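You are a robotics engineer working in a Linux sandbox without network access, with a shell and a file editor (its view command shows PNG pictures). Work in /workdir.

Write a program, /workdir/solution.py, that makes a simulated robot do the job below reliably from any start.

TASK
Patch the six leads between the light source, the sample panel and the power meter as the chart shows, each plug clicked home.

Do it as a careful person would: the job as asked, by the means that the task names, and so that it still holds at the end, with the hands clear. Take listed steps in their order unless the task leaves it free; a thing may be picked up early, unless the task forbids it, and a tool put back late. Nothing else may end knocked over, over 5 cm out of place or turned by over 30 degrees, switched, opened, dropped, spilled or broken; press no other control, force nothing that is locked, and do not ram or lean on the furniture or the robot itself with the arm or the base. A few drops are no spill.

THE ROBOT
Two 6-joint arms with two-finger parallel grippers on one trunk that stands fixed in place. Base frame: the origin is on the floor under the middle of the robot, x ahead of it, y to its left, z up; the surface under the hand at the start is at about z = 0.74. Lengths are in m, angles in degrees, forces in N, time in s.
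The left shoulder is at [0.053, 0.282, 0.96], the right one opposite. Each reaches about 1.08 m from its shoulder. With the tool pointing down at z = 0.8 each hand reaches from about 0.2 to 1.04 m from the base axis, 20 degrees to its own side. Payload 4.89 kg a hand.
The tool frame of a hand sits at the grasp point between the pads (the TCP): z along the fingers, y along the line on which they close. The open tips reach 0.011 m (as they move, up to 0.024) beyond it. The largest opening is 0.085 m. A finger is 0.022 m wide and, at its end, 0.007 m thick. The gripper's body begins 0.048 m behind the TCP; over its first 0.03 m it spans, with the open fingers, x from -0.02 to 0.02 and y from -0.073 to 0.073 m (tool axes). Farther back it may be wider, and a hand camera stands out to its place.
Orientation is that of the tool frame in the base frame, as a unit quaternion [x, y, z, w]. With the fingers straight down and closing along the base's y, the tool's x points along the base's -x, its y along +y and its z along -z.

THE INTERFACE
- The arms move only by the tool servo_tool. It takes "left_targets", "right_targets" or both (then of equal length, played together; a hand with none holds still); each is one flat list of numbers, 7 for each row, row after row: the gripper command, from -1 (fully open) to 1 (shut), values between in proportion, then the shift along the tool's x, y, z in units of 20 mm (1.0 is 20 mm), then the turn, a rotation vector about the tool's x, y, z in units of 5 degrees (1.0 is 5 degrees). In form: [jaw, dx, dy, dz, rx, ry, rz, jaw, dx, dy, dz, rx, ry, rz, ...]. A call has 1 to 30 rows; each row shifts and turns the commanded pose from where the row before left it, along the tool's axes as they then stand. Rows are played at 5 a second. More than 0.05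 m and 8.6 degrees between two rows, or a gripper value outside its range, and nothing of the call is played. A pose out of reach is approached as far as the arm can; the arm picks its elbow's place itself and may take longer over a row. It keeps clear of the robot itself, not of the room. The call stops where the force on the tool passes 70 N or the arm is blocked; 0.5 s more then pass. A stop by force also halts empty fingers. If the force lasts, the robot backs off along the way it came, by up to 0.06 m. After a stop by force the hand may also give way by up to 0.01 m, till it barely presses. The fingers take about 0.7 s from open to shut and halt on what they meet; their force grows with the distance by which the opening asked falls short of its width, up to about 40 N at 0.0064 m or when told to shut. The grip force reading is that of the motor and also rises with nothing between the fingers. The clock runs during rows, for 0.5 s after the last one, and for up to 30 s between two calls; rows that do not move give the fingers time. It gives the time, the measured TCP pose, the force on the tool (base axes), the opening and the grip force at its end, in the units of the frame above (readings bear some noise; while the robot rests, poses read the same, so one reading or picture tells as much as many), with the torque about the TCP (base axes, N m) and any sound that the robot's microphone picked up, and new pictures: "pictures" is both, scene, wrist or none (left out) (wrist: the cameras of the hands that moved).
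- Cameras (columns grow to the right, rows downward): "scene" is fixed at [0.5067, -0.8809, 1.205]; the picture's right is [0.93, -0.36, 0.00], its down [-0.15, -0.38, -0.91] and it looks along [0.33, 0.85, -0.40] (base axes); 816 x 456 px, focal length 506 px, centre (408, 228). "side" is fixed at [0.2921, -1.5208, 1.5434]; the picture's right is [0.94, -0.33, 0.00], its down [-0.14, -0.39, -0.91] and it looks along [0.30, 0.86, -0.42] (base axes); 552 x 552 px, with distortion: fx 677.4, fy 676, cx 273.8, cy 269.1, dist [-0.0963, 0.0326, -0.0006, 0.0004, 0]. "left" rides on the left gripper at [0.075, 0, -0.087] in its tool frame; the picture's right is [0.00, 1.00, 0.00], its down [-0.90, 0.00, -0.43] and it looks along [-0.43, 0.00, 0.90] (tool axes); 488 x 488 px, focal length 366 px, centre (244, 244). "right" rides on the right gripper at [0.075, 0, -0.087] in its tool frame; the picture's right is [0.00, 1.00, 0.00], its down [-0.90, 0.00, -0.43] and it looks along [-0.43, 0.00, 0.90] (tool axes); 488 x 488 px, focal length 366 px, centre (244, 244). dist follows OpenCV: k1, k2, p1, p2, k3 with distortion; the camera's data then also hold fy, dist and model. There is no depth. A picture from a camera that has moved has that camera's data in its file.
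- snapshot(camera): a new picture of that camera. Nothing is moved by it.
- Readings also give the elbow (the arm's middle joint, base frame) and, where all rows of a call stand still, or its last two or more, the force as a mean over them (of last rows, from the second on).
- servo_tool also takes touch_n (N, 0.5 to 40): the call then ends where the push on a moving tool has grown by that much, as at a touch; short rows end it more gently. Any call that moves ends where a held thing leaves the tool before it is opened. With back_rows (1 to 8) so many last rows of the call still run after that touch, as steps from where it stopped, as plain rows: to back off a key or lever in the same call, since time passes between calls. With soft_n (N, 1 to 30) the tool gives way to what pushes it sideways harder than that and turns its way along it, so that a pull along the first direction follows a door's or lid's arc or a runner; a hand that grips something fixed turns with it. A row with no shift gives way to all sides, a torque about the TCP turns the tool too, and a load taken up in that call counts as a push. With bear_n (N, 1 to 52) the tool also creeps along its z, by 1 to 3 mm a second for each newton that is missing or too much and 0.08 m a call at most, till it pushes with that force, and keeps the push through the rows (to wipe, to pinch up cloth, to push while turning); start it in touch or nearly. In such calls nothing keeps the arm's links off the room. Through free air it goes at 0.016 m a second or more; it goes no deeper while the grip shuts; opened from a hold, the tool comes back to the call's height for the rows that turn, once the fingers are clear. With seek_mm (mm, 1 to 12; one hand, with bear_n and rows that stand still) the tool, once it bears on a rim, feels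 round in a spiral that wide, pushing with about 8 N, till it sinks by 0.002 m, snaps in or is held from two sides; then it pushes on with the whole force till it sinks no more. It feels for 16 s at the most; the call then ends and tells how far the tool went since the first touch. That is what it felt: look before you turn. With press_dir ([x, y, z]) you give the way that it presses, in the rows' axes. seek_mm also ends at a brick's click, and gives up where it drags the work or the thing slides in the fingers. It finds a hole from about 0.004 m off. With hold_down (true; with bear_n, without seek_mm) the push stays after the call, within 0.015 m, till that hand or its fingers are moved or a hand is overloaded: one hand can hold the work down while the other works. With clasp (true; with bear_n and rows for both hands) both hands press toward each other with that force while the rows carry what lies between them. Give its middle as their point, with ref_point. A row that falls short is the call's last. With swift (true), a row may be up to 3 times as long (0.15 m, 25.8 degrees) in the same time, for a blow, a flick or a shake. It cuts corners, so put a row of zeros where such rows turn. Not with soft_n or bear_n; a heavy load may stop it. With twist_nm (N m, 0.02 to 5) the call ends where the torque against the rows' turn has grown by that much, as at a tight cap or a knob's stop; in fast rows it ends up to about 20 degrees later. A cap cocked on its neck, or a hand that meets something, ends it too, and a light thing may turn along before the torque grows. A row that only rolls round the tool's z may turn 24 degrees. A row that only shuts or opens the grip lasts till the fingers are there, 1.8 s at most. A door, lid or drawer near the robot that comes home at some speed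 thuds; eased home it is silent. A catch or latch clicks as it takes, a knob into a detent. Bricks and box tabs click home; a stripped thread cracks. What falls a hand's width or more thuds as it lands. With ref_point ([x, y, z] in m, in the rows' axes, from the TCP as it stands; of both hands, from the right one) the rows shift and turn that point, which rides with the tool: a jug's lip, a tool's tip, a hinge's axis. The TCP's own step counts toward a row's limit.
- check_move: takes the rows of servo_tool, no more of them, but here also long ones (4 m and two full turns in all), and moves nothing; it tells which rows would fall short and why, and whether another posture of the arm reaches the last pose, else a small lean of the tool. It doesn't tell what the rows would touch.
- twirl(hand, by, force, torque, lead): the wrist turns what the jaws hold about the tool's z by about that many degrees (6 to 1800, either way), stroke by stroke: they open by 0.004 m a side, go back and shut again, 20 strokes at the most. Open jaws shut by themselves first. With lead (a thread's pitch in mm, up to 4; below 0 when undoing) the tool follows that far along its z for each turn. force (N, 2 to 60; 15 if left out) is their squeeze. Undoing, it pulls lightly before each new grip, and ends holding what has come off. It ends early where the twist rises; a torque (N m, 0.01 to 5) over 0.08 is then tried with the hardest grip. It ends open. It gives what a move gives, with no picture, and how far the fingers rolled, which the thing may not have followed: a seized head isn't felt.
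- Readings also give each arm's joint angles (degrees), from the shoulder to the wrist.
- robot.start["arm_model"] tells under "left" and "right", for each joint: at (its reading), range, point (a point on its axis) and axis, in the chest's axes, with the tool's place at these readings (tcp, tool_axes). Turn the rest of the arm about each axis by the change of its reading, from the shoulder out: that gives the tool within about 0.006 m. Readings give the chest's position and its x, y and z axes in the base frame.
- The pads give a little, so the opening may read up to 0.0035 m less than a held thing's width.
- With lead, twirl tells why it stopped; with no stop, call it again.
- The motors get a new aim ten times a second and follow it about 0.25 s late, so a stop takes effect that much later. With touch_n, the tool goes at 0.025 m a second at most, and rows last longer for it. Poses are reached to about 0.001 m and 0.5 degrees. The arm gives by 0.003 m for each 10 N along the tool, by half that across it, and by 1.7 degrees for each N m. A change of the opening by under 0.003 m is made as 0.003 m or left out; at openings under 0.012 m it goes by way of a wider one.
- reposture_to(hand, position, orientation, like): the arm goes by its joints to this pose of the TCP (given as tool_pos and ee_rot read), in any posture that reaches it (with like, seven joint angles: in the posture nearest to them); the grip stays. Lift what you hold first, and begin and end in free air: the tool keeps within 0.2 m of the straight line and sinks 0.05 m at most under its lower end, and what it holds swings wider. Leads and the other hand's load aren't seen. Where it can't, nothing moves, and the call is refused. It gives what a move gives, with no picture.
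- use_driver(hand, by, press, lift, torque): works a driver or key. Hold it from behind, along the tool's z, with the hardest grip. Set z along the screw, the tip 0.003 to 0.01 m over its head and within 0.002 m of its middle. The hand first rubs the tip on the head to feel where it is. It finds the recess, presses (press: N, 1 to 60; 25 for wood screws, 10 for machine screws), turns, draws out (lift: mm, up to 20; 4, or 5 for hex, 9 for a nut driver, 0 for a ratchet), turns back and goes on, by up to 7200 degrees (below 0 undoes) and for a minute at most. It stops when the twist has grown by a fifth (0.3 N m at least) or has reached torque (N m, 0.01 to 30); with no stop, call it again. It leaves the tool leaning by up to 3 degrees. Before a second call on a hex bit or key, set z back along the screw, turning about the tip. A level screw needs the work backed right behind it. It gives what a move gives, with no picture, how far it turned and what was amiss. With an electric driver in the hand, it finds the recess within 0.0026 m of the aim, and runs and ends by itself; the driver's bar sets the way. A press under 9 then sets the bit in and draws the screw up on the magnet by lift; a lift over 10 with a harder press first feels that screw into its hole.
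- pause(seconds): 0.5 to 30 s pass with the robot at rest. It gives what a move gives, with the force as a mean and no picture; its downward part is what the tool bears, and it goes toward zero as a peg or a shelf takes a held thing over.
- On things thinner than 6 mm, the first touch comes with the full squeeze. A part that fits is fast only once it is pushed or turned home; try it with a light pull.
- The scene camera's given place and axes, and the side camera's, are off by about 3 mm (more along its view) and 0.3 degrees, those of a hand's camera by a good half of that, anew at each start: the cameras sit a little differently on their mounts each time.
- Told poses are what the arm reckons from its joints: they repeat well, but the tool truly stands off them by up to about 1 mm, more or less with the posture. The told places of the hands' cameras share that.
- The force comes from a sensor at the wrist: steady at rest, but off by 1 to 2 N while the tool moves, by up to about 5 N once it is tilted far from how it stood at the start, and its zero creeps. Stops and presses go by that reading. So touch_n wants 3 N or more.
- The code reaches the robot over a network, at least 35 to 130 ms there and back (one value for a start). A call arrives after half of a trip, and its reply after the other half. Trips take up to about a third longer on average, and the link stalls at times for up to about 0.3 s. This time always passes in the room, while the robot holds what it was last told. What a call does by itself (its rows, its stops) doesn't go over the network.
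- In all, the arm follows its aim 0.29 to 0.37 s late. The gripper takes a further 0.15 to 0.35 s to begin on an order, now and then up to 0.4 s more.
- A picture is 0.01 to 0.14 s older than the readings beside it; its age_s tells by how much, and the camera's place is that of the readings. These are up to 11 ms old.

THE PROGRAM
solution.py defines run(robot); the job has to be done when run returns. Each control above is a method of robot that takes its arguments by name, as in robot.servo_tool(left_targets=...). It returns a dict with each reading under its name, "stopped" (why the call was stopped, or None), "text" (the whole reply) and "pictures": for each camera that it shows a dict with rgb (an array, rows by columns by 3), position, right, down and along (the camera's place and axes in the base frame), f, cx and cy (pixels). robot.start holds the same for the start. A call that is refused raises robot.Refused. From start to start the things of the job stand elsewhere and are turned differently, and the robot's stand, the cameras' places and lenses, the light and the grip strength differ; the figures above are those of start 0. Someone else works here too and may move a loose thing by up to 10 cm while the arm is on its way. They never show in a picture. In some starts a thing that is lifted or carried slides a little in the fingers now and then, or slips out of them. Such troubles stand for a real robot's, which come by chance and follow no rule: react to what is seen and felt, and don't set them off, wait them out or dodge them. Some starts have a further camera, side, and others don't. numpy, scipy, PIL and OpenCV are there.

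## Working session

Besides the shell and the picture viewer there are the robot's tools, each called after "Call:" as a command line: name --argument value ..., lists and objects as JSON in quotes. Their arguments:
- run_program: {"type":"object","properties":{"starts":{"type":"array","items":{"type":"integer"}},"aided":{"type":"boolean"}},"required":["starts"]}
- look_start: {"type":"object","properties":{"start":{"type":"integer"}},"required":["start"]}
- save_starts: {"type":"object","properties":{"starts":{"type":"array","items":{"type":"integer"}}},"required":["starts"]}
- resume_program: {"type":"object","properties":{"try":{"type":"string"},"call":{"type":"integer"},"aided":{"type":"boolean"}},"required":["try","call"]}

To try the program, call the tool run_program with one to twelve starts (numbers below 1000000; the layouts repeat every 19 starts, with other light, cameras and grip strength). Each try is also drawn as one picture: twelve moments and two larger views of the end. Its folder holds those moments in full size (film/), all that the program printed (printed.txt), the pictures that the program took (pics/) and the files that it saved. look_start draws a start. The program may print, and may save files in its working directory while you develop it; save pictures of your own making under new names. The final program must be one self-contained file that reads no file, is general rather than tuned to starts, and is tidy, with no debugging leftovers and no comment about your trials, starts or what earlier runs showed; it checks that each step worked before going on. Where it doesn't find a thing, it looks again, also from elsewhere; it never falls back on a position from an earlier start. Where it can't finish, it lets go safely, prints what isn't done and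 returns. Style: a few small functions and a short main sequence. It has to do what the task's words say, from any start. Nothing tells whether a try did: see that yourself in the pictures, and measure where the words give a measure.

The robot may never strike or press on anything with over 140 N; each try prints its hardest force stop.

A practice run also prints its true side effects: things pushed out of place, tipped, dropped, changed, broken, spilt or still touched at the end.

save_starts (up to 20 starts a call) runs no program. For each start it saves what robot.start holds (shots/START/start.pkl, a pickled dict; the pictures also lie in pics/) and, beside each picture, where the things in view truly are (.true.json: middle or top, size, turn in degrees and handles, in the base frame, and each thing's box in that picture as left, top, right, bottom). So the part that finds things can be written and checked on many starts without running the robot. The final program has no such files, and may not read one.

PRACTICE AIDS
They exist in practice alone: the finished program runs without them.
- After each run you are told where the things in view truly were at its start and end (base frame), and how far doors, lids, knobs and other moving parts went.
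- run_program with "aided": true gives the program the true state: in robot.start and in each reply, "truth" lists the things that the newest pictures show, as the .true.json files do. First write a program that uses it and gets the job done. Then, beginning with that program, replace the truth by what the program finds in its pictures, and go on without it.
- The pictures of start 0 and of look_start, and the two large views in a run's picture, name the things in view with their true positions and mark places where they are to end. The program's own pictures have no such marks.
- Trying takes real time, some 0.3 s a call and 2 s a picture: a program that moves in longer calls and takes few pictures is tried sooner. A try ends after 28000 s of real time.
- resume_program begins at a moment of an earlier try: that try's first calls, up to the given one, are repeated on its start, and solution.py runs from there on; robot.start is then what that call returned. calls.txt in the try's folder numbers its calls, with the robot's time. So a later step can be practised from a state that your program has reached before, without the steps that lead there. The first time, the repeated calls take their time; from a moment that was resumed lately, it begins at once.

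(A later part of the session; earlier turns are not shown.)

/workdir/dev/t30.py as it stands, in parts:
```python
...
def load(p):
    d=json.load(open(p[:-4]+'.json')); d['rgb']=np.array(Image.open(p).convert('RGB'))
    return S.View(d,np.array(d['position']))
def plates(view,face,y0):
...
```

View /workdir/dev/a.png

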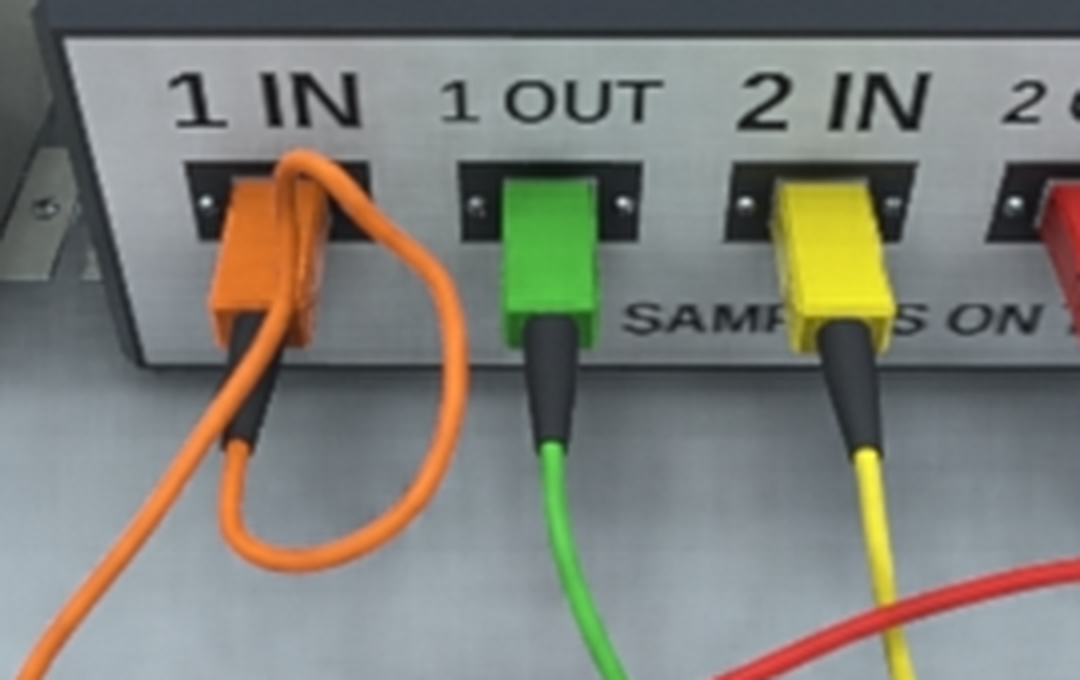

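Call:
run_program --starts '[354,355,356,357,358,359,360,361,364,365,369,372]' --aided false

```text
start 354: the program ran to its end; ended at 1204 s after 395 calls; force stops 0; side effects: none; picture: runs/043_start354/film.png
truly, at the start (base frame, m): yellow test lead middle [0.625, 0.041, 0.692]; yellow test plug middle [0.688, -0.123, 0.745], turned -162.0 degrees; yellow test plug middle [0.694, -0.051, 0.745], turned -147.0 degrees; orange test lead middle [0.864, -0.423, 0.742]; orange test plug middle [0.846, -0.226, 0.745], turned 1.0 degrees; orange test plug middle [0.879, -0.29, 0.745], turned 1.0 degrees; purple test lead middle [0.833, 0.047, 0.742]; purple test plug middle [0.75, -0.132, 0.745], turned 159.0 degrees; purple test plug middle [0.803, -0.082, 0.745], turned 159.0 degrees; green test lead middle [0.7, -0.434, 0.742]; green test plug middle [0.757, -0.244, 0.745], turned -22.0 degrees; green test plug middle [0.764, -0.315, 0.745], turned -22.0 degrees; red test lead middle [0.697, 0.194, 0.742]; red test plug middle [0.777, 0.012, 0.745], turned -153.0 degrees; red test plug middle [0.775, 0.084, 0.745], turned -152.0 degrees; blue test lead middle [0.644, -0.45, 0.738]
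truly, at the end (base frame, m): yellow test lead middle [0.748, -0.015, 0.754]; yellow test plug middle [0.885, -0.128, 0.786], turned -90.0 degrees; yellow test plug middle [0.886, 0.155, 0.786], turned -89.0 degrees; orange test lead middle [0.806, -0.064, 0.759]; orange test plug middle [0.886, 0.111, 0.786], turned -90.0 degrees; orange test plug middle [0.886, -0.04, 0.786], turned -90.0 degrees; purple test lead middle [0.747, -0.042, 0.757]; purple test plug middle [0.885, -0.216, 0.786], turned -90.0 degrees; purple test plug middle [0.886, 0.067, 0.786], turned -90.0 degrees; green test lead middle [0.811, -0.292, 0.756]; green test plug middle [0.885, -0.413, 0.786], turned -90.0 degrees; green test plug middle [0.885, -0.084, 0.786], turned -90.0 degrees; red test lead middle [0.807, -0.249, 0.766]; red test plug middle [0.885, -0.172, 0.786], turned -90.0 degrees; red test plug middle [0.885, -0.456, 0.786], turned -90.0 degrees; blue test lead middle [0.753, -0.385, 0.756]
All six leads are patched.

start 355: the program ran to its end; ended at 1080 s after 350 calls; force stops 0; side effects: none; picture: runs/043_start355/film.png
truly, at the start (base frame, m): yellow test lead middle [0.662, 0.134, 0.742]; yellow test plug middle [0.679, -0.067, 0.745], turned -171.0 degrees; yellow test plug middle [0.701, 0.002, 0.745], turned -171.0 degrees; orange test lead middle [0.777, -0.369, 0.742]; orange test plug middle [0.854, -0.188, 0.745], turned -27.0 degrees; orange test plug middle [0.854, -0.259, 0.745], turned -27.0 degrees; purple test lead middle [0.805, 0.166, 0.743]; purple test plug middle [0.86, -0.025, 0.745], turned -159.0 degrees; purple test plug middle [0.866, 0.05, 0.745], turned -163.0 degrees; green test lead middle [0.763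, -0.354, 0.743]; green test plug middle [0.72, -0.156, 0.745], turned 9.0 degrees; green test plug middle [0.757, -0.227, 0.745], turned -6.0 degrees; red test lead middle [0.788, 0.226, 0.742]; red test plug middle [0.759, 0.025, 0.745], turned -179.0 degrees; red test plug middle [0.795, 0.096, 0.745], turned 178.0 degrees; blue test lead middle [0.682, -0.403, 0.742]
truly, at the end (base frame, m): yellow test lead middle [0.738, 0.027, 0.755]; yellow test plug middle [0.886, -0.128, 0.786], turned -90.0 degrees; yellow test plug middle [0.886, 0.155, 0.786], turned -90.0 degrees; orange test lead middle [0.811, -0.057, 0.76]; orange test plug middle [0.885, -0.04, 0.786], turned -90.0 degrees; orange test plug middle [0.886, 0.111, 0.786], turned -89.0 degrees; purple test lead middle [0.779, -0.021, 0.76]; purple test plug middle [0.885, -0.217, 0.786], turned -89.0 degrees; purple test plug middle [0.886, 0.067, 0.786], turned -90.0 degrees; green test lead middle [0.798, -0.23, 0.756]; green test plug middle [0.885, -0.412, 0.786], turned -90.0 degrees; green test plug middle [0.886, -0.084, 0.786], turned -90.0 degrees; red test lead middle [0.74, -0.29, 0.755]; red test plug middle [0.885, -0.456, 0.786], turned -90.0 degrees; red test plug middle [0.886, -0.172, 0.786], turned -90.0 degrees; blue test lead middle [0.744, -0.377, 0.753]
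All six leads are patched.

start 356: the program ran to its end; ended at 978 s after 318 calls; force stops 0; side effects: none; picture: runs/043_start356/film.png
truly, at the start (base frame, m): yellow test lead middle [0.786, 0.049, 0.743]; yellow test plug middle [0.702, -0.121, 0.745], turned 145.0 degrees; yellow test plug middle [0.765, -0.085, 0.745], turned 145.0 degrees; orange test lead middle [0.815, -0.407, 0.742]; orange test plug middle [0.774, -0.214, 0.745], turned 8.0 degrees; orange test plug middle [0.814, -0.274, 0.745], turned 8.0 degrees; purple test lead middle [0.783, 0.259, 0.742]; purple test plug middle [0.772, 0.062, 0.745], turned -179.0 degrees; purple test plug middle [0.803, 0.127, 0.745], turned -179.0 degrees; green test lead middle [0.671, -0.431, 0.742]; green test plug middle [0.709, -0.241, 0.745], turned -4.0 degrees; green test plug middle [0.723, -0.302, 0.745], turned -16.0 degrees; red test lead middle [0.676, 0.17, 0.742]; red test plug middle [0.67, -0.03, 0.745], turned -177.0 degrees; red test plug middle [0.699, 0.037, 0.745], turned -177.0 degrees; blue test lead middle [0.637, -0.382, 0.742]
truly, at the end (base frame, m): yellow test lead middle [0.753, 0.055, 0.764]; yellow test plug middle [0.836, -0.078, 0.786], turned -90.0 degrees; yellow test plug middle [0.836, 0.205, 0.786], turned -90.0 degrees; orange test lead middle [0.728, 0.029, 0.756]; orange test plug middle [0.836, 0.161, 0.786], turned -89.0 degrees; orange test plug middle [0.835, 0.01, 0.786], turned -91.0 degrees; purple test lead middle [0.709, 0.001, 0.755]; purple test plug middle [0.835, -0.166, 0.786], turned -90.0 degrees; purple test plug middle [0.836, 0.117, 0.786], turned -89.0 degrees; green test lead middle [0.708, -0.216, 0.755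]; green test plug middle [0.836, -0.034, 0.786], turned -90.0 degrees; green test plug middle [0.835, -0.362, 0.786], turned -90.0 degrees; red test lead middle [0.738, -0.188, 0.762]; red test plug middle [0.835, -0.406, 0.786], turned -90.0 degrees; red test plug middle [0.836, -0.122, 0.786], turned -90.0 degrees; blue test lead middle [0.723, -0.187, 0.758]
All six leads are patched.

start 357: the program ran to its end; ended at 1120 s after 380 calls; force stops 0; side effects: none; picture: runs/043_start357/film.png
truly, at the start (base frame, m): yellow test lead middle [0.62, 0.287, 0.742]; yellow test plug middle [0.654, 0.088, 0.745], turned -166.0 degrees; yellow test plug middle [0.669, 0.159, 0.745], turned -166.0 degrees; orange test lead middle [0.794, -0.244, 0.742]; orange test plug middle [0.765, -0.056, 0.745], turned 17.0 degrees; orange test plug middle [0.815, -0.109, 0.745], turned 17.0 degrees; purple test lead middle [0.789, 0.308, 0.742]; purple test plug middle [0.797, 0.111, 0.745], turned -174.0 degrees; purple test plug middle [0.821, 0.179, 0.745], turned -174.0 degrees; green test lead middle [0.608, -0.229, 0.739]; green test plug middle [0.686, -0.046, 0.745], turned -27.0 degrees; green test plug middle [0.685, -0.118, 0.745], turned -27.0 degrees; red test lead middle [0.704, 0.231, 0.742]; red test plug middle [0.699, 0.032, 0.745], turned -177.0 degrees; red test plug middle [0.728, 0.098, 0.745], turned -177.0 degrees; blue test lead middle [0.604, -0.394, 0.741]
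truly, at the end (base frame, m): yellow test lead middle [0.761, 0.06, 0.766]; yellow test plug middle [0.835, -0.028, 0.785], turned -91.0 degrees; yellow test plug middle [0.836, 0.255, 0.786], turned -89.0 degrees; orange test lead middle [0.705, 0.067, 0.755]; orange test plug middle [0.836, 0.211, 0.786], turned -89.0 degrees; orange test plug middle [0.836, 0.06, 0.786], turned -90.0 degrees; purple test lead middle [0.701, 0.064, 0.754]; purple test plug middle [0.835, -0.116, 0.786], turned -90.0 degrees; purple test plug middle [0.836, 0.167, 0.786], turned -90.0 degrees; green test lead middle [0.698, -0.143, 0.754]; green test plug middle [0.836, 0.015, 0.786], turned -90.0 degrees; green test plug middle [0.835, -0.312, 0.786], turned -90.0 degrees; red test lead middle [0.694, -0.185, 0.756]; red test plug middle [0.835, -0.356, 0.786], turned -90.0 degrees; red test plug middle [0.836, -0.073, 0.786], turned -90.0 degrees; blue test lead middle [0.694, -0.277, 0.754]
Freeing the right hand: stopped in row 1 (right hand): the held thing left the tool; the commanded pose is now the measured one
All six leads are patched.

start 358: the program ran to its end; ended at 1191 s after 393 calls; force stops 0; side effects: none; picture: runs/043_start358/film.png
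truly, at the start (base frame, m): yellow test lead middle [0.624, 0.165, 0.686]; yellow test plug middle [0.686, 0.007, 0.745], turned -162.0 degrees; yellow test plug middle [0.69, 0.079, 0.746], turned -144.0 degrees; orange test lead middle [0.84, -0.332, 0.742]; orange test plug middle [0.783, -0.151, 0.745], turned 27.0 degrees; orange test plug middle [0.841, -0.194, 0.745], turned 27.0 degrees; purple test lead middle [0.786, 0.183, 0.743]; purple test plug middle [0.828, -0.011, 0.745], turned -167.0 degrees; purple test plug middle [0.841, 0.065, 0.745], turned -170.0 degrees; green test lead middle [0.703, -0.432, 0.742]; green test plug middle [0.77, -0.244, 0.745], turned -24.0 degrees; green test plug middle [0.773, -0.317, 0.745], turned -24.0 degrees; red test lead middle [0.786, 0.151, 0.743]; red test plug middle [0.743, -0.045, 0.745], turned 173.0 degrees; red test plug middle [0.786, 0.017, 0.745], turned 168.0 degrees; blue test lead middle [0.614, -0.354, 0.662]
truly, at the end (base frame, m): yellow test lead middle [0.738, 0.005, 0.755]; yellow test plug middle [0.885, -0.128, 0.786], turned -90.0 degrees; yellow test plug middle [0.886, 0.155, 0.786], turned -90.0 degrees; orange test lead middle [0.782, -0.024, 0.76]; orange test plug middle [0.885, 0.111, 0.786], turned -89.0 degrees; orange test plug middle [0.886, -0.04, 0.786], turned -90.0 degrees; purple test lead middle [0.742, -0.067, 0.753]; purple test plug middle [0.885, -0.216, 0.786], turned -90.0 degrees; purple test plug middle [0.886, 0.067, 0.786], turned -90.0 degrees; green test lead middle [0.748, -0.266, 0.756]; green test plug middle [0.886, -0.084, 0.786], turned -90.0 degrees; green test plug middle [0.885, -0.412, 0.786], turned -90.0 degrees; red test lead middle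 [0.773, -0.252, 0.762]; red test plug middle [0.885, -0.456, 0.786], turned -91.0 degrees; red test plug middle [0.885, -0.172, 0.786], turned -90.0 degrees; blue test lead middle [0.728, -0.343, 0.753]
All six leads are patched.

start 359: the program ran to its end; ended at 973 s after 313 calls; force stops 0; side effects: none; picture: runs/043_start359/film.png
truly, at the start (base frame, m): yellow test lead middle [0.679, 0.129, 0.742]; yellow test plug middle [0.679, -0.072, 0.745], turned -176.0 degrees; yellow test plug middle [0.707, -0.005, 0.745], turned -176.0 degrees; orange test lead middle [0.847, -0.418, 0.742]; orange test plug middle [0.839, -0.229, 0.745], turned 12.0 degrees; orange test plug middle [0.884, -0.286, 0.745], turned 12.0 degrees; purple test lead middle [0.762, 0.036, 0.745]; purple test plug middle [0.845, -0.137, 0.745], turned -150.0 degrees; purple test plug middle [0.84, -0.064, 0.745], turned -150.0 degrees; green test lead middle [0.717, -0.524, 0.742]; green test plug middle [0.775, -0.333, 0.745], turned -21.0 degrees; green test plug middle [0.781, -0.405, 0.745], turned -21.0 degrees; red test lead middle [0.802, 0.088, 0.742]; red test plug middle [0.736, -0.1, 0.745], turned 165.0 degrees; red test plug middle [0.784, -0.046, 0.745], turned 165.0 degrees; blue test lead middle [0.684, -0.459, 0.743]
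truly, at the end (base frame, m): yellow test lead middle [0.738, 0.023, 0.756]; yellow test plug middle [0.886, -0.128, 0.786], turned -90.0 degrees; yellow test plug middle [0.886, 0.155, 0.786], turned -90.0 degrees; orange test lead middle [0.755, -0.037, 0.757]; orange test plug middle [0.886, 0.111, 0.786], turned -90.0 degrees; orange test plug middle [0.886, -0.04, 0.786], turned -90.0 degrees; purple test lead middle [0.75, -0.048, 0.754]; purple test plug middle [0.885, -0.216, 0.786], turned -90.0 degrees; purple test plug middle [0.885, 0.068, 0.786], turned -90.0 degrees; green test lead middle [0.748, -0.267, 0.758]; green test plug middle [0.886, -0.084, 0.786], turned -90.0 degrees; green test plug middle [0.885, -0.412, 0.786], turned -90.0 degrees; red test lead middle [0.776, -0.244, 0.761]; red test plug middle [0.885, -0.456, 0.786], turned -90.0 degrees; red test plug middle [0.885, -0.172, 0.786], turned -90.0 degrees; blue test lead middle [0.725, -0.324, 0.753]
All six leads are patched.

start 360: the program ran to its end; ended at 1469 s after 459 calls; force stops 0; side effects: none; picture: runs/043_start360/film.png
truly, at the start (base frame, m): yellow test lead middle [0.661, 0.264, 0.742]; yellow test plug middle [0.679, 0.063, 0.745], turned -171.0 degrees; yellow test plug middle [0.7, 0.133, 0.745], turned -171.0 degrees; orange test lead middle [0.811, -0.394, 0.742]; orange test plug middle [0.825, -0.198, 0.745], turned -8.0 degrees; orange test plug middle [0.847, -0.266, 0.745], turned -8.0 degrees; purple test lead middle [0.83, 0.263, 0.742]; purple test plug middle [0.84, 0.066, 0.745], turned -173.0 degrees; purple test plug middle [0.864, 0.135, 0.745], turned -173.0 degrees; green test lead middle [0.77, -0.354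, 0.742]; green test plug middle [0.744, -0.155, 0.745], turned 5.0 degrees; green test plug middle [0.781, -0.222, 0.745], turned -6.0 degrees; red test lead middle [0.75, 0.166, 0.742]; red test plug middle [0.733, -0.032, 0.745], turned -171.0 degrees; red test plug middle [0.754, 0.037, 0.745], turned -171.0 degrees; blue test lead middle [0.678, -0.408, 0.742]
truly, at the end (base frame, m): yellow test lead middle [0.736, 0.057, 0.754]; yellow test plug middle [0.885, -0.078, 0.786], turned -90.0 degrees; yellow test plug middle [0.886, 0.205, 0.786], turned -90.0 degrees; orange test lead middle [0.796, -0.002, 0.757]; orange test plug middle [0.886, 0.162, 0.786], turned -90.0 degrees; orange test plug middle [0.886, 0.01, 0.786], turned -90.0 degrees; purple test lead middle [0.75, 0.0, 0.753]; purple test plug middle [0.885, -0.167, 0.786], turned -89.0 degrees; purple test plug middle [0.886, 0.118, 0.786], turned -90.0 degrees; green test lead middle [0.801, -0.204, 0.757]; green test plug middle [0.885, -0.362, 0.786], turned -90.0 degrees; green test plug middle [0.885, -0.034, 0.786], turned 90.0 degrees; red test lead middle [0.76, -0.213, 0.756]; red test plug middle [0.885, -0.406, 0.786], turned -90.0 degrees; red test plug middle [0.886, -0.122, 0.786], turned -90.0 degrees; blue test lead middle [0.745, -0.33, 0.753]
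All six leads are patched.

start 361: the program ran to its end; ended at 1334 s after 430 calls; force stops 0; side effects: none; picture: runs/043_start361/film.png
truly, at the start (base frame, m): yellow test lead middle [0.669, 0.237, 0.742]; yellow test plug middle [0.682, 0.036, 0.745], turned -172.0 degrees; yellow test plug middle [0.705, 0.105, 0.745], turned -172.0 degrees; orange test lead middle [0.804, -0.302, 0.743]; orange test plug middle [0.814, -0.108, 0.745], turned -8.0 degrees; orange test plug middle [0.837, -0.177, 0.745], turned -8.0 degrees; purple test lead middle [0.878, 0.256, 0.742]; purple test plug middle [0.831, 0.064, 0.745], turned 170.0 degrees; purple test plug middle [0.874, 0.123, 0.745], turned 170.0 degrees; green test lead middle [0.789, -0.448, 0.742]; green test plug middle [0.751, -0.252, 0.745], turned 7.0 degrees; green test plug middle [0.791, -0.313, 0.745], turned 7.0 degrees; red test lead middle [0.76, 0.072, 0.742]; red test plug middle [0.69, -0.115, 0.745], turned 164.0 degrees; red test plug middle [0.739, -0.061, 0.745], turned 164.0 degrees; blue test lead middle [0.672, -0.422, 0.742]
truly, at the end (base frame, m): yellow test lead middle [0.74, 0.079, 0.753]; yellow test plug middle [0.886, -0.078, 0.786], turned -90.0 degrees; yellow test plug middle [0.886, 0.205, 0.786], turned -90.0 degrees; orange test lead middle [0.768, 0.004, 0.755]; orange test plug middle [0.886, 0.161, 0.786], turned -90.0 degrees; orange test plug middle [0.886, 0.01, 0.786], turned -90.0 degrees; purple test lead middle [0.801, 0.052, 0.759]; purple test plug middle [0.885, -0.167, 0.785], turned -89.0 degrees; purple test plug middle [0.886, 0.118, 0.786], turned -90.0 degrees; green test lead middle [0.797, -0.224, 0.758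]; green test plug middle [0.885, -0.034, 0.786], turned -90.0 degrees; green test plug middle [0.885, -0.362, 0.786], turned -91.0 degrees; red test lead middle [0.748, -0.229, 0.754]; red test plug middle [0.885, -0.406, 0.786], turned -90.0 degrees; red test plug middle [0.885, -0.122, 0.786], turned -90.0 degrees; blue test lead middle [0.821, -0.151, 0.769]
All six leads are patched.

start 364: the program ran to its end; ended at 1195 s after 395 calls; force stops 1, the hardest at 70 N; side effects: none; picture: runs/043_start364/film.png
truly, at the start (base frame, m): yellow test lead middle [0.565, 0.093, 0.662]; yellow test plug middle [0.628, -0.044, 0.745], turned -159.0 degrees; yellow test plug middle [0.627, 0.031, 0.746], turned -137.0 degrees; orange test lead middle [0.763, -0.52, 0.742]; orange test plug middle [0.794, -0.325, 0.745], turned -13.0 degrees; orange test plug middle [0.81, -0.396, 0.745], turned -13.0 degrees; purple test lead middle [0.769, 0.085, 0.742]; purple test plug middle [0.772, -0.112, 0.745], turned -165.0 degrees; purple test plug middle [0.786, -0.041, 0.745], turned -165.0 degrees; green test lead middle [0.699, -0.424, 0.742]; green test plug middle [0.712, -0.225, 0.745], turned -19.0 degrees; green test plug middle [0.721, -0.297, 0.745], turned -19.0 degrees; red test lead middle [0.724, 0.116, 0.742]; red test plug middle [0.703, -0.082, 0.745], turned 178.0 degrees; red test plug middle [0.737, -0.019, 0.745], turned 178.0 degrees; blue test lead middle [0.607, -0.465, 0.741]
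truly, at the end (base frame, m): yellow test lead middle [0.694, 0.025, 0.752]; yellow test plug middle [0.835, -0.128, 0.786], turned -90.0 degrees; yellow test plug middle [0.836, 0.155, 0.786], turned -90.0 degrees; orange test lead middle [0.749, -0.055, 0.759]; orange test plug middle [0.836, -0.04, 0.786], turned -90.0 degrees; orange test plug middle [0.835, 0.111, 0.786], turned -89.0 degrees; purple test lead middle [0.77, -0.007, 0.756]; purple test plug middle [0.835, -0.216, 0.786], turned -90.0 degrees; purple test plug middle [0.836, 0.068, 0.786], turned -90.0 degrees; green test lead middle [0.721, -0.272, 0.754]; green test plug middle [0.836, -0.084, 0.786], turned -90.0 degrees; green test plug middle [0.835, -0.412, 0.786], turned -90.0 degrees; red test lead middle [0.727, -0.248, 0.757]; red test plug middle [0.835, -0.456, 0.786], turned -91.0 degrees; red test plug middle [0.835, -0.172, 0.786], turned -90.0 degrees; blue test lead middle [0.695, -0.275, 0.753]
Freeing the right hand: stopped in row 1 (right hand): the held thing left the tool; the commanded pose is now the measured one
Freeing the right hand: stopped in row 1 (right hand): the force on the tool passed its limit at 70 N (the readings are from after the stop); the commanded pose is now the measured one
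All six leads are patched.

start 365: the program ran to its end; ended at 1046 s after 331 calls; force stops 0; side effects: none; picture: runs/043_start365/film.png
truly, at the start (base frame, m): yellow test lead middle [0.688, 0.266, 0.742]; yellow test plug middle [0.67, 0.065, 0.745], turned 179.0 degrees; yellow test plug middle [0.703, 0.129, 0.745], turned 179.0 degrees; orange test lead middle [0.834, -0.287, 0.745]; orange test plug middle [0.85, -0.094, 0.745], turned -7.0 degrees; orange test plug middle [0.874, -0.162, 0.745], turned -7.0 degrees; purple test lead middle [0.84, 0.154, 0.742]; purple test plug middle [0.793, -0.028, 0.745], turned 155.0 degrees; purple test plug middle [0.85, 0.017, 0.745], turned 155.0 degrees; green test lead middle [0.86, -0.446, 0.742]; green test plug middle [0.83, -0.249, 0.745], turned 5.0 degrees; green test plug middle [0.867, -0.311, 0.745], turned 5.0 degrees; red test lead middle [0.746, 0.258, 0.742]; red test plug middle [0.744, 0.059, 0.745], turned -177.0 degrees; red test plug middle [0.772, 0.126, 0.745], turned -177.0 degrees; blue test lead middle [0.628, -0.36, 0.702]
truly, at the end (base frame, m): yellow test lead middle [0.74, 0.069, 0.754]; yellow test plug middle [0.886, -0.079, 0.786], turned -90.0 degrees; yellow test plug middle [0.886, 0.205, 0.786], turned -89.0 degrees; orange test lead middle [0.75, 0.092, 0.757]; orange test plug middle [0.886, 0.01, 0.786], turned -90.0 degrees; orange test plug middle [0.886, 0.161, 0.786], turned -89.0 degrees; purple test lead middle [0.83, -0.02, 0.768]; purple test plug middle [0.886, -0.167, 0.786], turned -90.0 degrees; purple test plug middle [0.886, 0.117, 0.786], turned -90.0 degrees; green test lead middle [0.75, -0.214, 0.754]; green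 test plug middle [0.886, -0.034, 0.786], turned -90.0 degrees; green test plug middle [0.885, -0.362, 0.786], turned -90.0 degrees; red test lead middle [0.806, -0.18, 0.772]; red test plug middle [0.885, -0.406, 0.786], turned -90.0 degrees; red test plug middle [0.885, -0.122, 0.786], turned -91.0 degrees; blue test lead middle [0.735, -0.314, 0.755]
All six leads are patched.

start 369: the program ran to its end; ended at 1553 s after 525 calls; force stops 1, the hardest at 905 N; side effects: none; picture: runs/043_start369/film.png
truly, at the start (base frame, m): yellow test lead middle [0.565, 0.04, 0.662]; yellow test plug middle [0.627, -0.098, 0.745], turned -160.0 degrees; yellow test plug middle [0.627, -0.022, 0.746], turned -137.0 degrees; orange test lead middle [0.794, -0.344, 0.742]; orange test plug middle [0.763, -0.158, 0.745], turned 20.0 degrees; orange test plug middle [0.815, -0.208, 0.745], turned 20.0 degrees; purple test lead middle [0.717, 0.11, 0.742]; purple test plug middle [0.795, -0.072, 0.745], turned -153.0 degrees; purple test plug middle [0.794, 0.001, 0.745], turned -153.0 degrees; green test lead middle [0.697, -0.392, 0.742]; green test plug middle [0.71, -0.197, 0.745], turned -25.0 degrees; green test plug middle [0.711, -0.269, 0.745], turned -25.0 degrees; red test lead middle [0.65, 0.191, 0.742]; red test plug middle [0.735, 0.01, 0.745], turned -151.0 degrees; red test plug middle [0.731, 0.083, 0.745], turned -151.0 degrees; blue test lead middle [0.648, -0.43, 0.742]
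truly, at the end (base frame, m): yellow test lead middle [0.784, -0.027, 0.777]; yellow test plug middle [0.835, -0.079, 0.786], turned -88.0 degrees; yellow test plug middle [0.836, 0.205, 0.786], turned -89.0 degrees; orange test lead middle [0.759, 0.005, 0.757]; orange test plug middle [0.836, 0.01, 0.786], turned -90.0 degrees; orange test plug middle [0.835, 0.161, 0.786], turned -89.0 degrees; purple test lead middle [0.714, 0.011, 0.752]; purple test plug middle [0.835, -0.166, 0.786], turned -90.0 degrees; purple test plug middle [0.836, 0.117, 0.786], turned -90.0 degrees; green test lead middle [0.699, -0.215, 0.756]; green test plug middle [0.836, -0.034, 0.786], turned -90.0 degrees; green test plug middle [0.835, -0.362, 0.786], turned -90.0 degrees; red test lead middle [0.788, -0.189, 0.778]; red test plug middle [0.835, -0.406, 0.786], turned -91.0 degrees; red test plug middle [0.836, -0.123, 0.786], turned 90.0 degrees; blue test lead middle [0.695, -0.286, 0.76]
Freeing the right hand: stopped in row 1 (right hand): the force on the tool passed its limit at 905 N (the readings are from after the stop); the commanded pose is now the measured one
All six leads are patched.

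start 372: the program ran to its end; ended at 1203 s after 390 calls; force stops 0; side effects: none; picture: runs/043_start372/film.png
truly, at the start (base frame, m): yellow test lead middle [0.665, 0.138, 0.742]; yellow test plug middle [0.669, -0.064, 0.745], turned -175.0 degrees; yellow test plug middle [0.695, 0.004, 0.745], turned -175.0 degrees; orange test lead middle [0.785, -0.372, 0.742]; orange test plug middle [0.845, -0.185, 0.745], turned -24.0 degrees; orange test plug middle [0.85, -0.255, 0.745], turned -23.0 degrees; purple test lead middle [0.847, 0.092, 0.743]; purple test plug middle [0.818, -0.096, 0.745], turned 167.0 degrees; purple test plug middle [0.864, -0.04, 0.745], turned 167.0 degrees; green test lead middle [0.773, -0.415, 0.743]; green test plug middle [0.761, -0.214, 0.745], turned -2.0 degrees; green test plug middle [0.79, -0.284, 0.745], turned -7.0 degrees; red test lead middle [0.79, 0.006, 0.742]; red test plug middle [0.683, -0.162, 0.745], turned 151.0 degrees; red test plug middle [0.742, -0.12, 0.745], turned 151.0 degrees; blue test lead middle [0.712, -0.477, 0.742]
truly, at the end (base frame, m): yellow test lead middle [0.738, -0.041, 0.755]; yellow test plug middle [0.885, -0.178, 0.786], turned -90.0 degrees; yellow test plug middle [0.886, 0.105, 0.786], turned -90.0 degrees; orange test lead middle [0.837, -0.122, 0.759]; orange test plug middle [0.885, 0.061, 0.786], turned -88.0 degrees; orange test plug middle [0.885, -0.091, 0.786], turned -89.0 degrees; purple test lead middle [0.764, -0.178, 0.756]; purple test plug middle [0.885, -0.266, 0.786], turned -90.0 degrees; purple test plug middle [0.885, 0.018, 0.785], turned -91.0 degrees; green test lead middle [0.845, -0.342, 0.774]; green test plug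 middle [0.885, -0.134, 0.786], turned 90.0 degrees; green test plug middle [0.885, -0.462, 0.786], turned -91.0 degrees; red test lead middle [0.761, -0.307, 0.759]; red test plug middle [0.885, -0.506, 0.786], turned -91.0 degrees; red test plug middle [0.885, -0.222, 0.786], turned -90.0 degrees; blue test lead middle [0.743, -0.427, 0.754]
All six leads are patched.
```

```bash
cd /workdir; ls runs/043_start369 runs/043_start369/film; cat runs/043_start369/printed.txt; grep -v "servo_tool$" runs/043_start369/calls.txt | head; grep -v "servo_tool$" runs/043_start364/calls.txt | head; cat dev/all.py; ls runs/043_start369/pics/*.png | wc -l
```

```text
runs/043_start369:
calls.txt
film
film.png
pics
printed.txt
solution.py

runs/043_start369/film:
00_0s.png
01_36s.png
02_106s.png
03_160s.png
04_234s.png
05_376s.png
06_530s.png
07_826s.png
08_966s.png
09_1131s.png
10_1396s.png
11_1553s.png
Freeing the right hand: stopped in row 1 (right hand): the force on the tool passed its limit at 905 N (the readings are from after the stop); the commanded pose is now the measured one
All six leads are patched.
"""all.py RUN scale cols [crop]: all wrist pictures of a run"""
import sys,cv2,numpy as np,glob,os
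run,sc,cols=sys.argv[1],float(sys.argv[2]),int(sys.argv[3]); c=[int(v) for v in sys.argv[4].split(',')] if len(sys.argv)>4 else [0,0,488,488]
T=[]
for f in sorted(glob.glob(f'/workdir/runs/{run}/pics/*.png')):
    if 'scene' in f or 'side' in f: continue
    im=cv2.resize(cv2.imread(f)[c[1]:c[3],c[0]:c[2]],None,fx=sc,fy=sc,interpolation=cv2.INTER_AREA if sc<1 else cv2.INTER_CUBIC)[::-1,::-1].copy()
    cv2.putText(im,os.path.basename(f)[:-4],(2,11),0,.45,(255,255,0),1); T.append(im)
h,w=T[0].shape[:2]; M=np.zeros((-(-len(T)//cols)*h,cols*w,3),np.uint8)
for k,i in enumerate(T): M[k//cols*h:k//cols*h+h,k%cols*w:k%cols*w+w]=i
cv2.imwrite('/workdir/dev/a.png',M)
140
```

View /workdir/runs/043_start369/film.png

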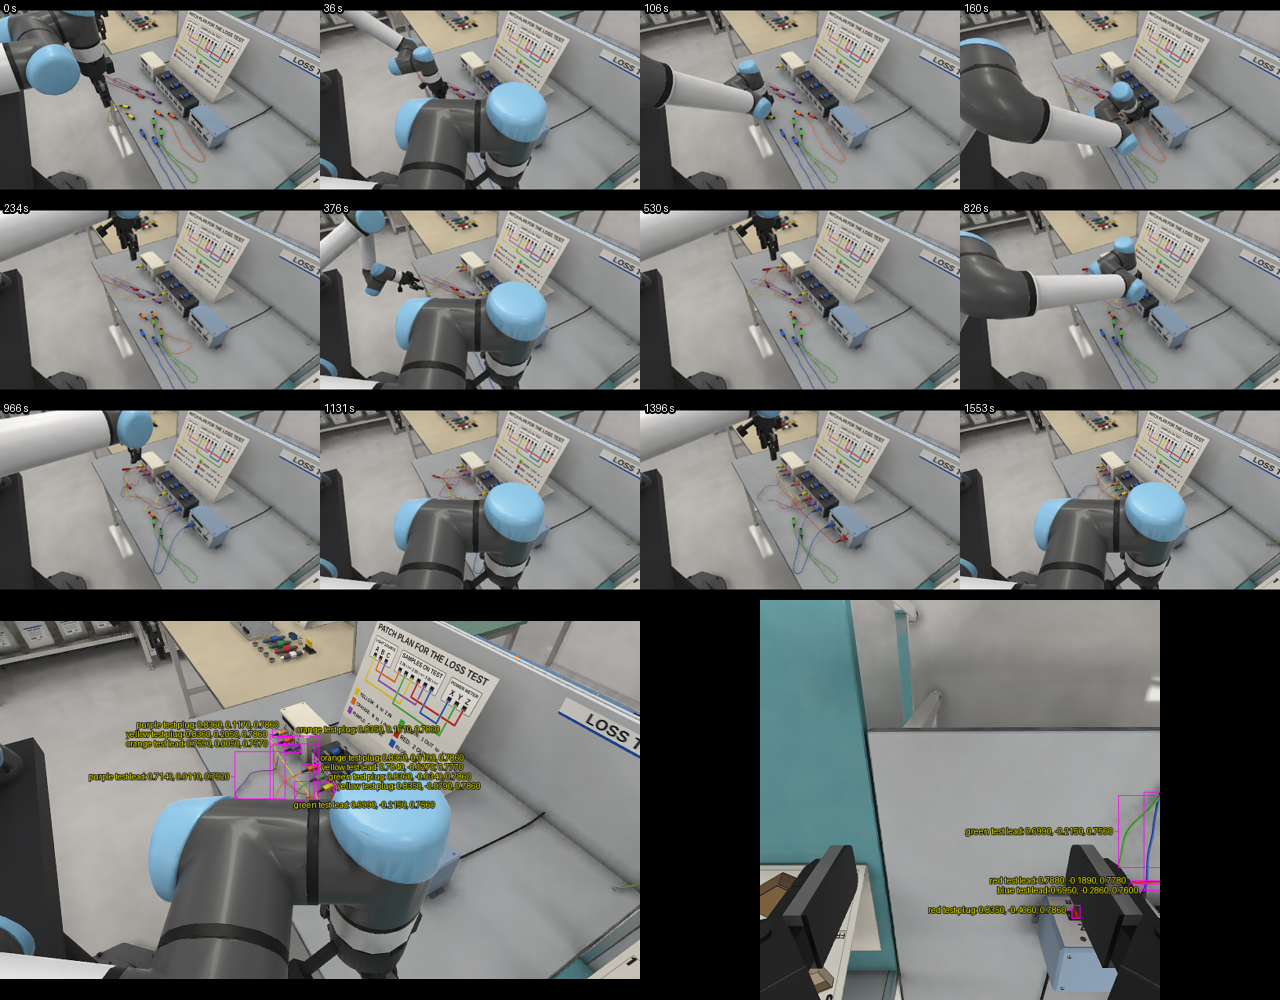

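```bash
cd /workdir; cat > dev/story.py <<'E'
"""story.py RUN: TCP pose at each wrist picture"""
import sys,glob,json,os
import numpy as np
from scipy.spatial.transform import Rotation
C=np.array([[0,1,0],[-0.9,0,-0.43],[-0.43,0,0.9]]); C/=np.linalg.norm(C,axis=1)[:,None]
out=[]
for f in sorted(glob.glob(f'/workdir/runs/{sys.argv[1]}/pics/*.json')):
    if 'scene' in f or 'side' in f or 'true' in f: continue
    d=json.load(open(f)); A=np.array([d['right'],d['down'],d['along']]).T@C
    p=np.array(d['position'])-A@[0.075,0,-0.087]
    y,r,b=Rotation.from_matrix(A*[-1,1,-1]).as_euler('ZXY',degrees=True)
    n=os.path.basename(f)[:5].replace('_','')
    out.append(f"{n}S" if p[2]>1.09 else f"{n}({p[0]:.2f},{p[1]:.2f},{p[2]:.2f}|{y:.0f},{-b:.0f},{r:.0f})")
print(' '.join(out))
E
python3 dev/story.py 043_start369; python3 - <<'E'
t=[float(l.split()[1]) for l in open('/workdir/runs/043_start369/calls.txt')]
import numpy as np
d=np.diff([0]+t)
for i in range(0,len(d),25): print(i+1,f't={t[i]:.0f}',' '.join(f'{x:.1f}' for x in d[i:i+25]))
E
```

```text
000l(0.66,0.26,1.03|-0,-0,-0) 000r(0.51,-0.23,1.06|-0,-0,0) 002l(0.76,0.26,0.93|0,35,-0) 004l(0.76,0.11,0.93|0,35,-0) 005l(0.76,-0.04,0.93|-0,35,-0) 008r(0.76,-0.42,0.93|0,35,0) 009r(0.76,-0.27,0.93|0,35,-0) 011r(0.76,-0.12,0.93|-0,34,0) 012r(0.72,-0.07,1.00|0,65,-0) 015rS 018l(0.63,-0.02,0.83|-46,10,-0) 029l(0.79,0.21,0.83|0,10,-0) 040l(0.79,0.21,0.91|-0,10,0) 043lS 046r(0.62,-0.10,0.84|-49,10,-0) 057r(0.79,-0.08,0.83|-0,10,0) 066r(0.79,-0.08,0.91|-0,11,-0) 069rS 070r(0.79,-0.21,0.84|-71,-0,15) 081r(0.75,-0.23,0.91|-85,-0,24) 084rS 085r(0.76,-0.21,0.84|103,10,0) 100r(0.75,-0.14,0.91|105,10,-0) 102rS 105l(0.69,-0.14,0.83|106,10,0) 115l(0.79,0.16,0.83|-0,10,-0) 123l(0.79,0.16,0.91|-0,14,-0) 126lS 128lS 130lS 132lS 144l(0.61,0.25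,0.91|-0,45,0) 147lS 149lS 151lS 153lS 164l(0.61,0.32,0.91|0,45,-0) 167lS 170lS 172lS 174lS 187l(0.76,0.10,0.91|-60,0,-0) 190lS 192lS 194lS 196r(0.79,0.00,0.84|-62,0,-0) 206r(0.75,0.04,0.91|-63,-0,0) 209rS 211l(0.78,0.02,0.84|-65,10,0) 219l(0.79,0.12,0.83|-0,10,-0) 227l(0.79,0.12,0.91|-0,10,0) 229lS 231lS 234lS 236r(0.79,-0.07,0.84|-62,-0,3) 245r(0.75,-0.07,0.91|-63,0,-0) 248rS 250rS 252rS 253r(0.74,-0.08,0.83|-81,10,-0) 270r(0.75,-0.10,0.91|-82,9,0) 272rS 274rS 276rS 277r(0.70,-0.10,0.83|84,0,-0) 288r(0.75,-0.08,0.91|84,1,-6) 293rS 295rS 297rS 298r(0.79,-0.16,0.84|-74,0,9) 307r(0.75,-0.15,0.91|-76,0,9) 310rS 312rS 314rS 315r(0.78,-0.17,0.84|-80,10,0) 325r(0.79,-0.17,0.83|-0,10,0) 333r(0.79,-0.17,0.91|-0,11,0) 335rS 337rS 339rS 340r(0.67,-0.30,0.83|89,10,-0) 349r(0.79,-0.32,0.83|-0,10,0) 356r(0.79,-0.32,0.91|0,10,-0) 358rS 360rS 362rS 363r(0.64,-0.23,0.84|90,10,0) 372r(0.79,-0.21,0.83|-0,10,-0) 379r(0.79,-0.21,0.91|-0,10,0) 381rS 383rS 386rS 387r(0.73,-0.15,0.83|-78,0,0) 393r(0.75,-0.12,0.91|-76,-0,0) 395rS 397rS 399rS 401l(0.77,0.27,0.83|-23,-0,-0) 411l(0.76,0.26,0.91|-85,0,0) 413lS 415lS 417lS 418l(0.78,0.29,0.83|109,10,-0) 431l(0.76,0.24,0.91|103,10,0) 432l(0.69,0.24,0.83|103,0,-0) 440l(0.74,0.25,0.91|123,-0,0) 442lS 444lS 446lS 449r(0.68,0.23,0.84|122,10,0) 457r(0.79,-0.12,0.83|-0,10,0) 464r(0.79,-0.12,0.91|-0,12,0) 466rS 469l(0.71,0.12,0.83|-81,-0,-0) 483l(0.76,0.04,0.91|-80,10,-0) 485lS 487r(0.75,0.04,0.83|-71,10,-0) 496r(0.79,-0.41,0.83|0,10,0) 503r(0.79,-0.41,0.91|0,13,-0) 505rS 506r(0.73,-0.15,0.83|-66,-0,-0) 516r(0.75,-0.10,0.91|-65,-0,-0) 518rS 519r(0.74,-0.14,0.84|105,10,0) 527r(0.79,0.01,0.83|-0,10,0) 534r(0.79,0.01,0.91|0,10,-0) 537rS 538r(0.71,-0.20,0.84|64,10,-0) 546r(0.79,-0.03,0.83|-0,10,-0) 553r(0.79,-0.03,0.91|0,11,0) 555rS 556r(0.72,-0.26,0.84|89,10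,0) 567r(0.79,-0.36,0.83|-0,10,-0) 574r(0.79,-0.36,0.91|0,10,-0) 577l(0.79,0.16,0.90|0,25,0) 578l(0.79,-0.03,0.91|-0,25,0) 581r(0.78,-0.17,0.91|-0,25,-0) 582r(0.78,-0.36,0.91|0,25,0)
1 t=3 3.4 2.1 1.9 2.0 3.2 3.1 2.0 1.9 2.0 2.4 1.1 5.6 3.5 1.6 1.7 0.9 1.3 4.0 11.3 2.0 1.1 3.8 4.5 1.5 0.9
26 t=70 1.2 2.7 3.3 1.1 16.2 1.1 4.8 3.7 1.5 1.8 1.8 1.5 4.0 6.6 2.0 1.1 4.0 1.5 0.9 1.7 2.7 3.3 1.1 10.3 1.1
51 t=155 4.8 1.5 4.1 0.9 1.5 3.6 1.3 2.7 4.7 1.1 11.0 1.1 5.4 1.6 1.7 0.9 1.3 4.1 4.6 3.3 1.6 1.3 2.7 5.3 1.1
76 t=233 9.7 1.1 5.1 4.3 1.6 1.8 0.9 1.3 3.9 13.3 2.0 1.1 4.0 1.5 0.8 1.8 2.7 3.3 1.0 15.0 1.1 2.4 1.1 1.6 1.1
101 t=308 1.4 1.0 2.7 2.5 3.9 1.9 2.5 7.1 1.3 2.7 3.9 1.0 17.1 1.1 2.3 1.1 1.6 1.1 2.2 2.0 2.9 2.5 3.9 1.7 2.5
126 t=388 7.1 1.3 2.7 3.9 1.1 19.3 1.1 2.3 1.1 1.7 1.1 1.5 1.1 3.2 1.7 1.8 0.9 1.3 1.5 13.0 14.9 1.4 2.7 4.1 1.1
151 t=486 12.6 1.1 2.4 1.1 1.7 1.1 3.6 5.2 1.4 1.8 0.9 1.3 1.7 1.3 2.7 4.4 1.1 11.1 1.1 4.6 3.5 1.4 1.8 0.9 1.3
176 t=548 4.0 4.7 2.0 1.1 3.9 1.7 0.9 1.8 2.6 3.4 1.1 13.6 1.1 2.4 1.1 1.6 1.1 3.4 3.9 1.4 1.8 0.8 1.3 3.4 1.2
201 t=612 2.7 4.5 1.1 9.6 1.1 2.5 1.0 2.1 1.1 4.7 1.4 1.8 0.9 1.3 1.1 2.3 1.3 1.5 3.6 2.9 3.4 1.6 1.3 2.7 5.0
226 t=673 1.1 9.6 1.1 3.1 1.1 2.9 1.1 4.5 1.4 1.8 0.9 1.2 0.8 2.9 1.3 2.7 4.6 1.1 0.9 22.5 2.9 1.1 3.2 1.0 2.1
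251 t=750 1.1 4.2 1.2 3.9 0.9 1.5 2.1 1.3 2.7 4.4 1.1 9.7 1.1 2.4 1.1 2.9 1.1 4.7 1.5 1.8 0.9 1.7 1.1 2.7 3.4
276 t=812 2.9 2.0 1.1 4.0 1.5 0.9 1.7 2.7 3.3 1.1 10.6 1.1 2.3 1.1 2.1 1.0 5.0 1.4 1.8 0.9 1.3 3.9 4.7 1.9 1.1
301 t=875 4.0 1.5 0.9 1.9 2.7 3.3 1.1 13.6 1.1 3.0 1.1 2.0 1.1 4.9 1.6 1.8 0.9 1.3 4.1 5.9 2.9 1.1 4.0 1.4 0.9
326 t=940 1.1 2.7 3.3 1.1 11.2 1.1 2.9 1.9 2.1 1.0 4.3 1.5 1.6 1.6 2.6 4.6 1.1 9.5 1.1 2.1 1.1 2.0 1.1 4.3 2.7
351 t=1010 1.6 1.8 0.9 1.3 2.3 1.3 2.7 4.4 1.1 17.6 1.1 1.9 1.1 1.6 1.1 5.0 1.4 1.9 0.9 1.3 4.0 4.7 3.4 1.5 1.3
376 t=1079 2.7 5.3 1.1 2.0 1.8 1.8 0.9 1.3 1.7 2.7 5.4 1.1 17.1 1.1 2.2 1.1 1.7 1.1 3.3 5.1 2.3 1.8 0.9 1.3 4.0
401 t=1162 15.0 2.0 1.0 4.0 1.5 0.9 1.7 2.7 3.3 1.1 10.3 1.1 3.9 3.5 1.6 1.7 0.9 1.3 1.1 2.7 3.6 2.6 3.4 1.5 1.1
426 t=1223 2.7 4.3 1.1 11.3 1.1 4.0 4.3 1.5 1.9 0.9 1.5 3.9 18.6 2.0 1.1 4.0 1.5 0.9 1.7 2.7 3.5 1.1 16.2 1.1 3.7
451 t=1318 1.4 1.8 1.6 1.5 1.7 1.4 2.8 4.5 1.1 9.6 1.0 4.9 1.4 1.8 0.9 1.3 4.0 6.8 2.0 1.1 4.0 1.7 0.9 2.1 2.7
476 t=1384 3.4 1.0 11.2 1.1 3.6 1.5 1.9 0.8 1.5 4.0 7.7 2.0 1.1 4.0 1.6 1.0 1.7 2.7 3.3 1.1 10.5 1.1 4.2 1.4 1.8
501 t=1457 0.9 1.3 1.1 2.7 3.5 6.8 2.0 1.1 4.0 1.5 0.9 2.1 2.7 3.3 1.1 1.0 13.8 2.7 2.2 1.1 21.2 3.1 2.3 1.1 13.6
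```

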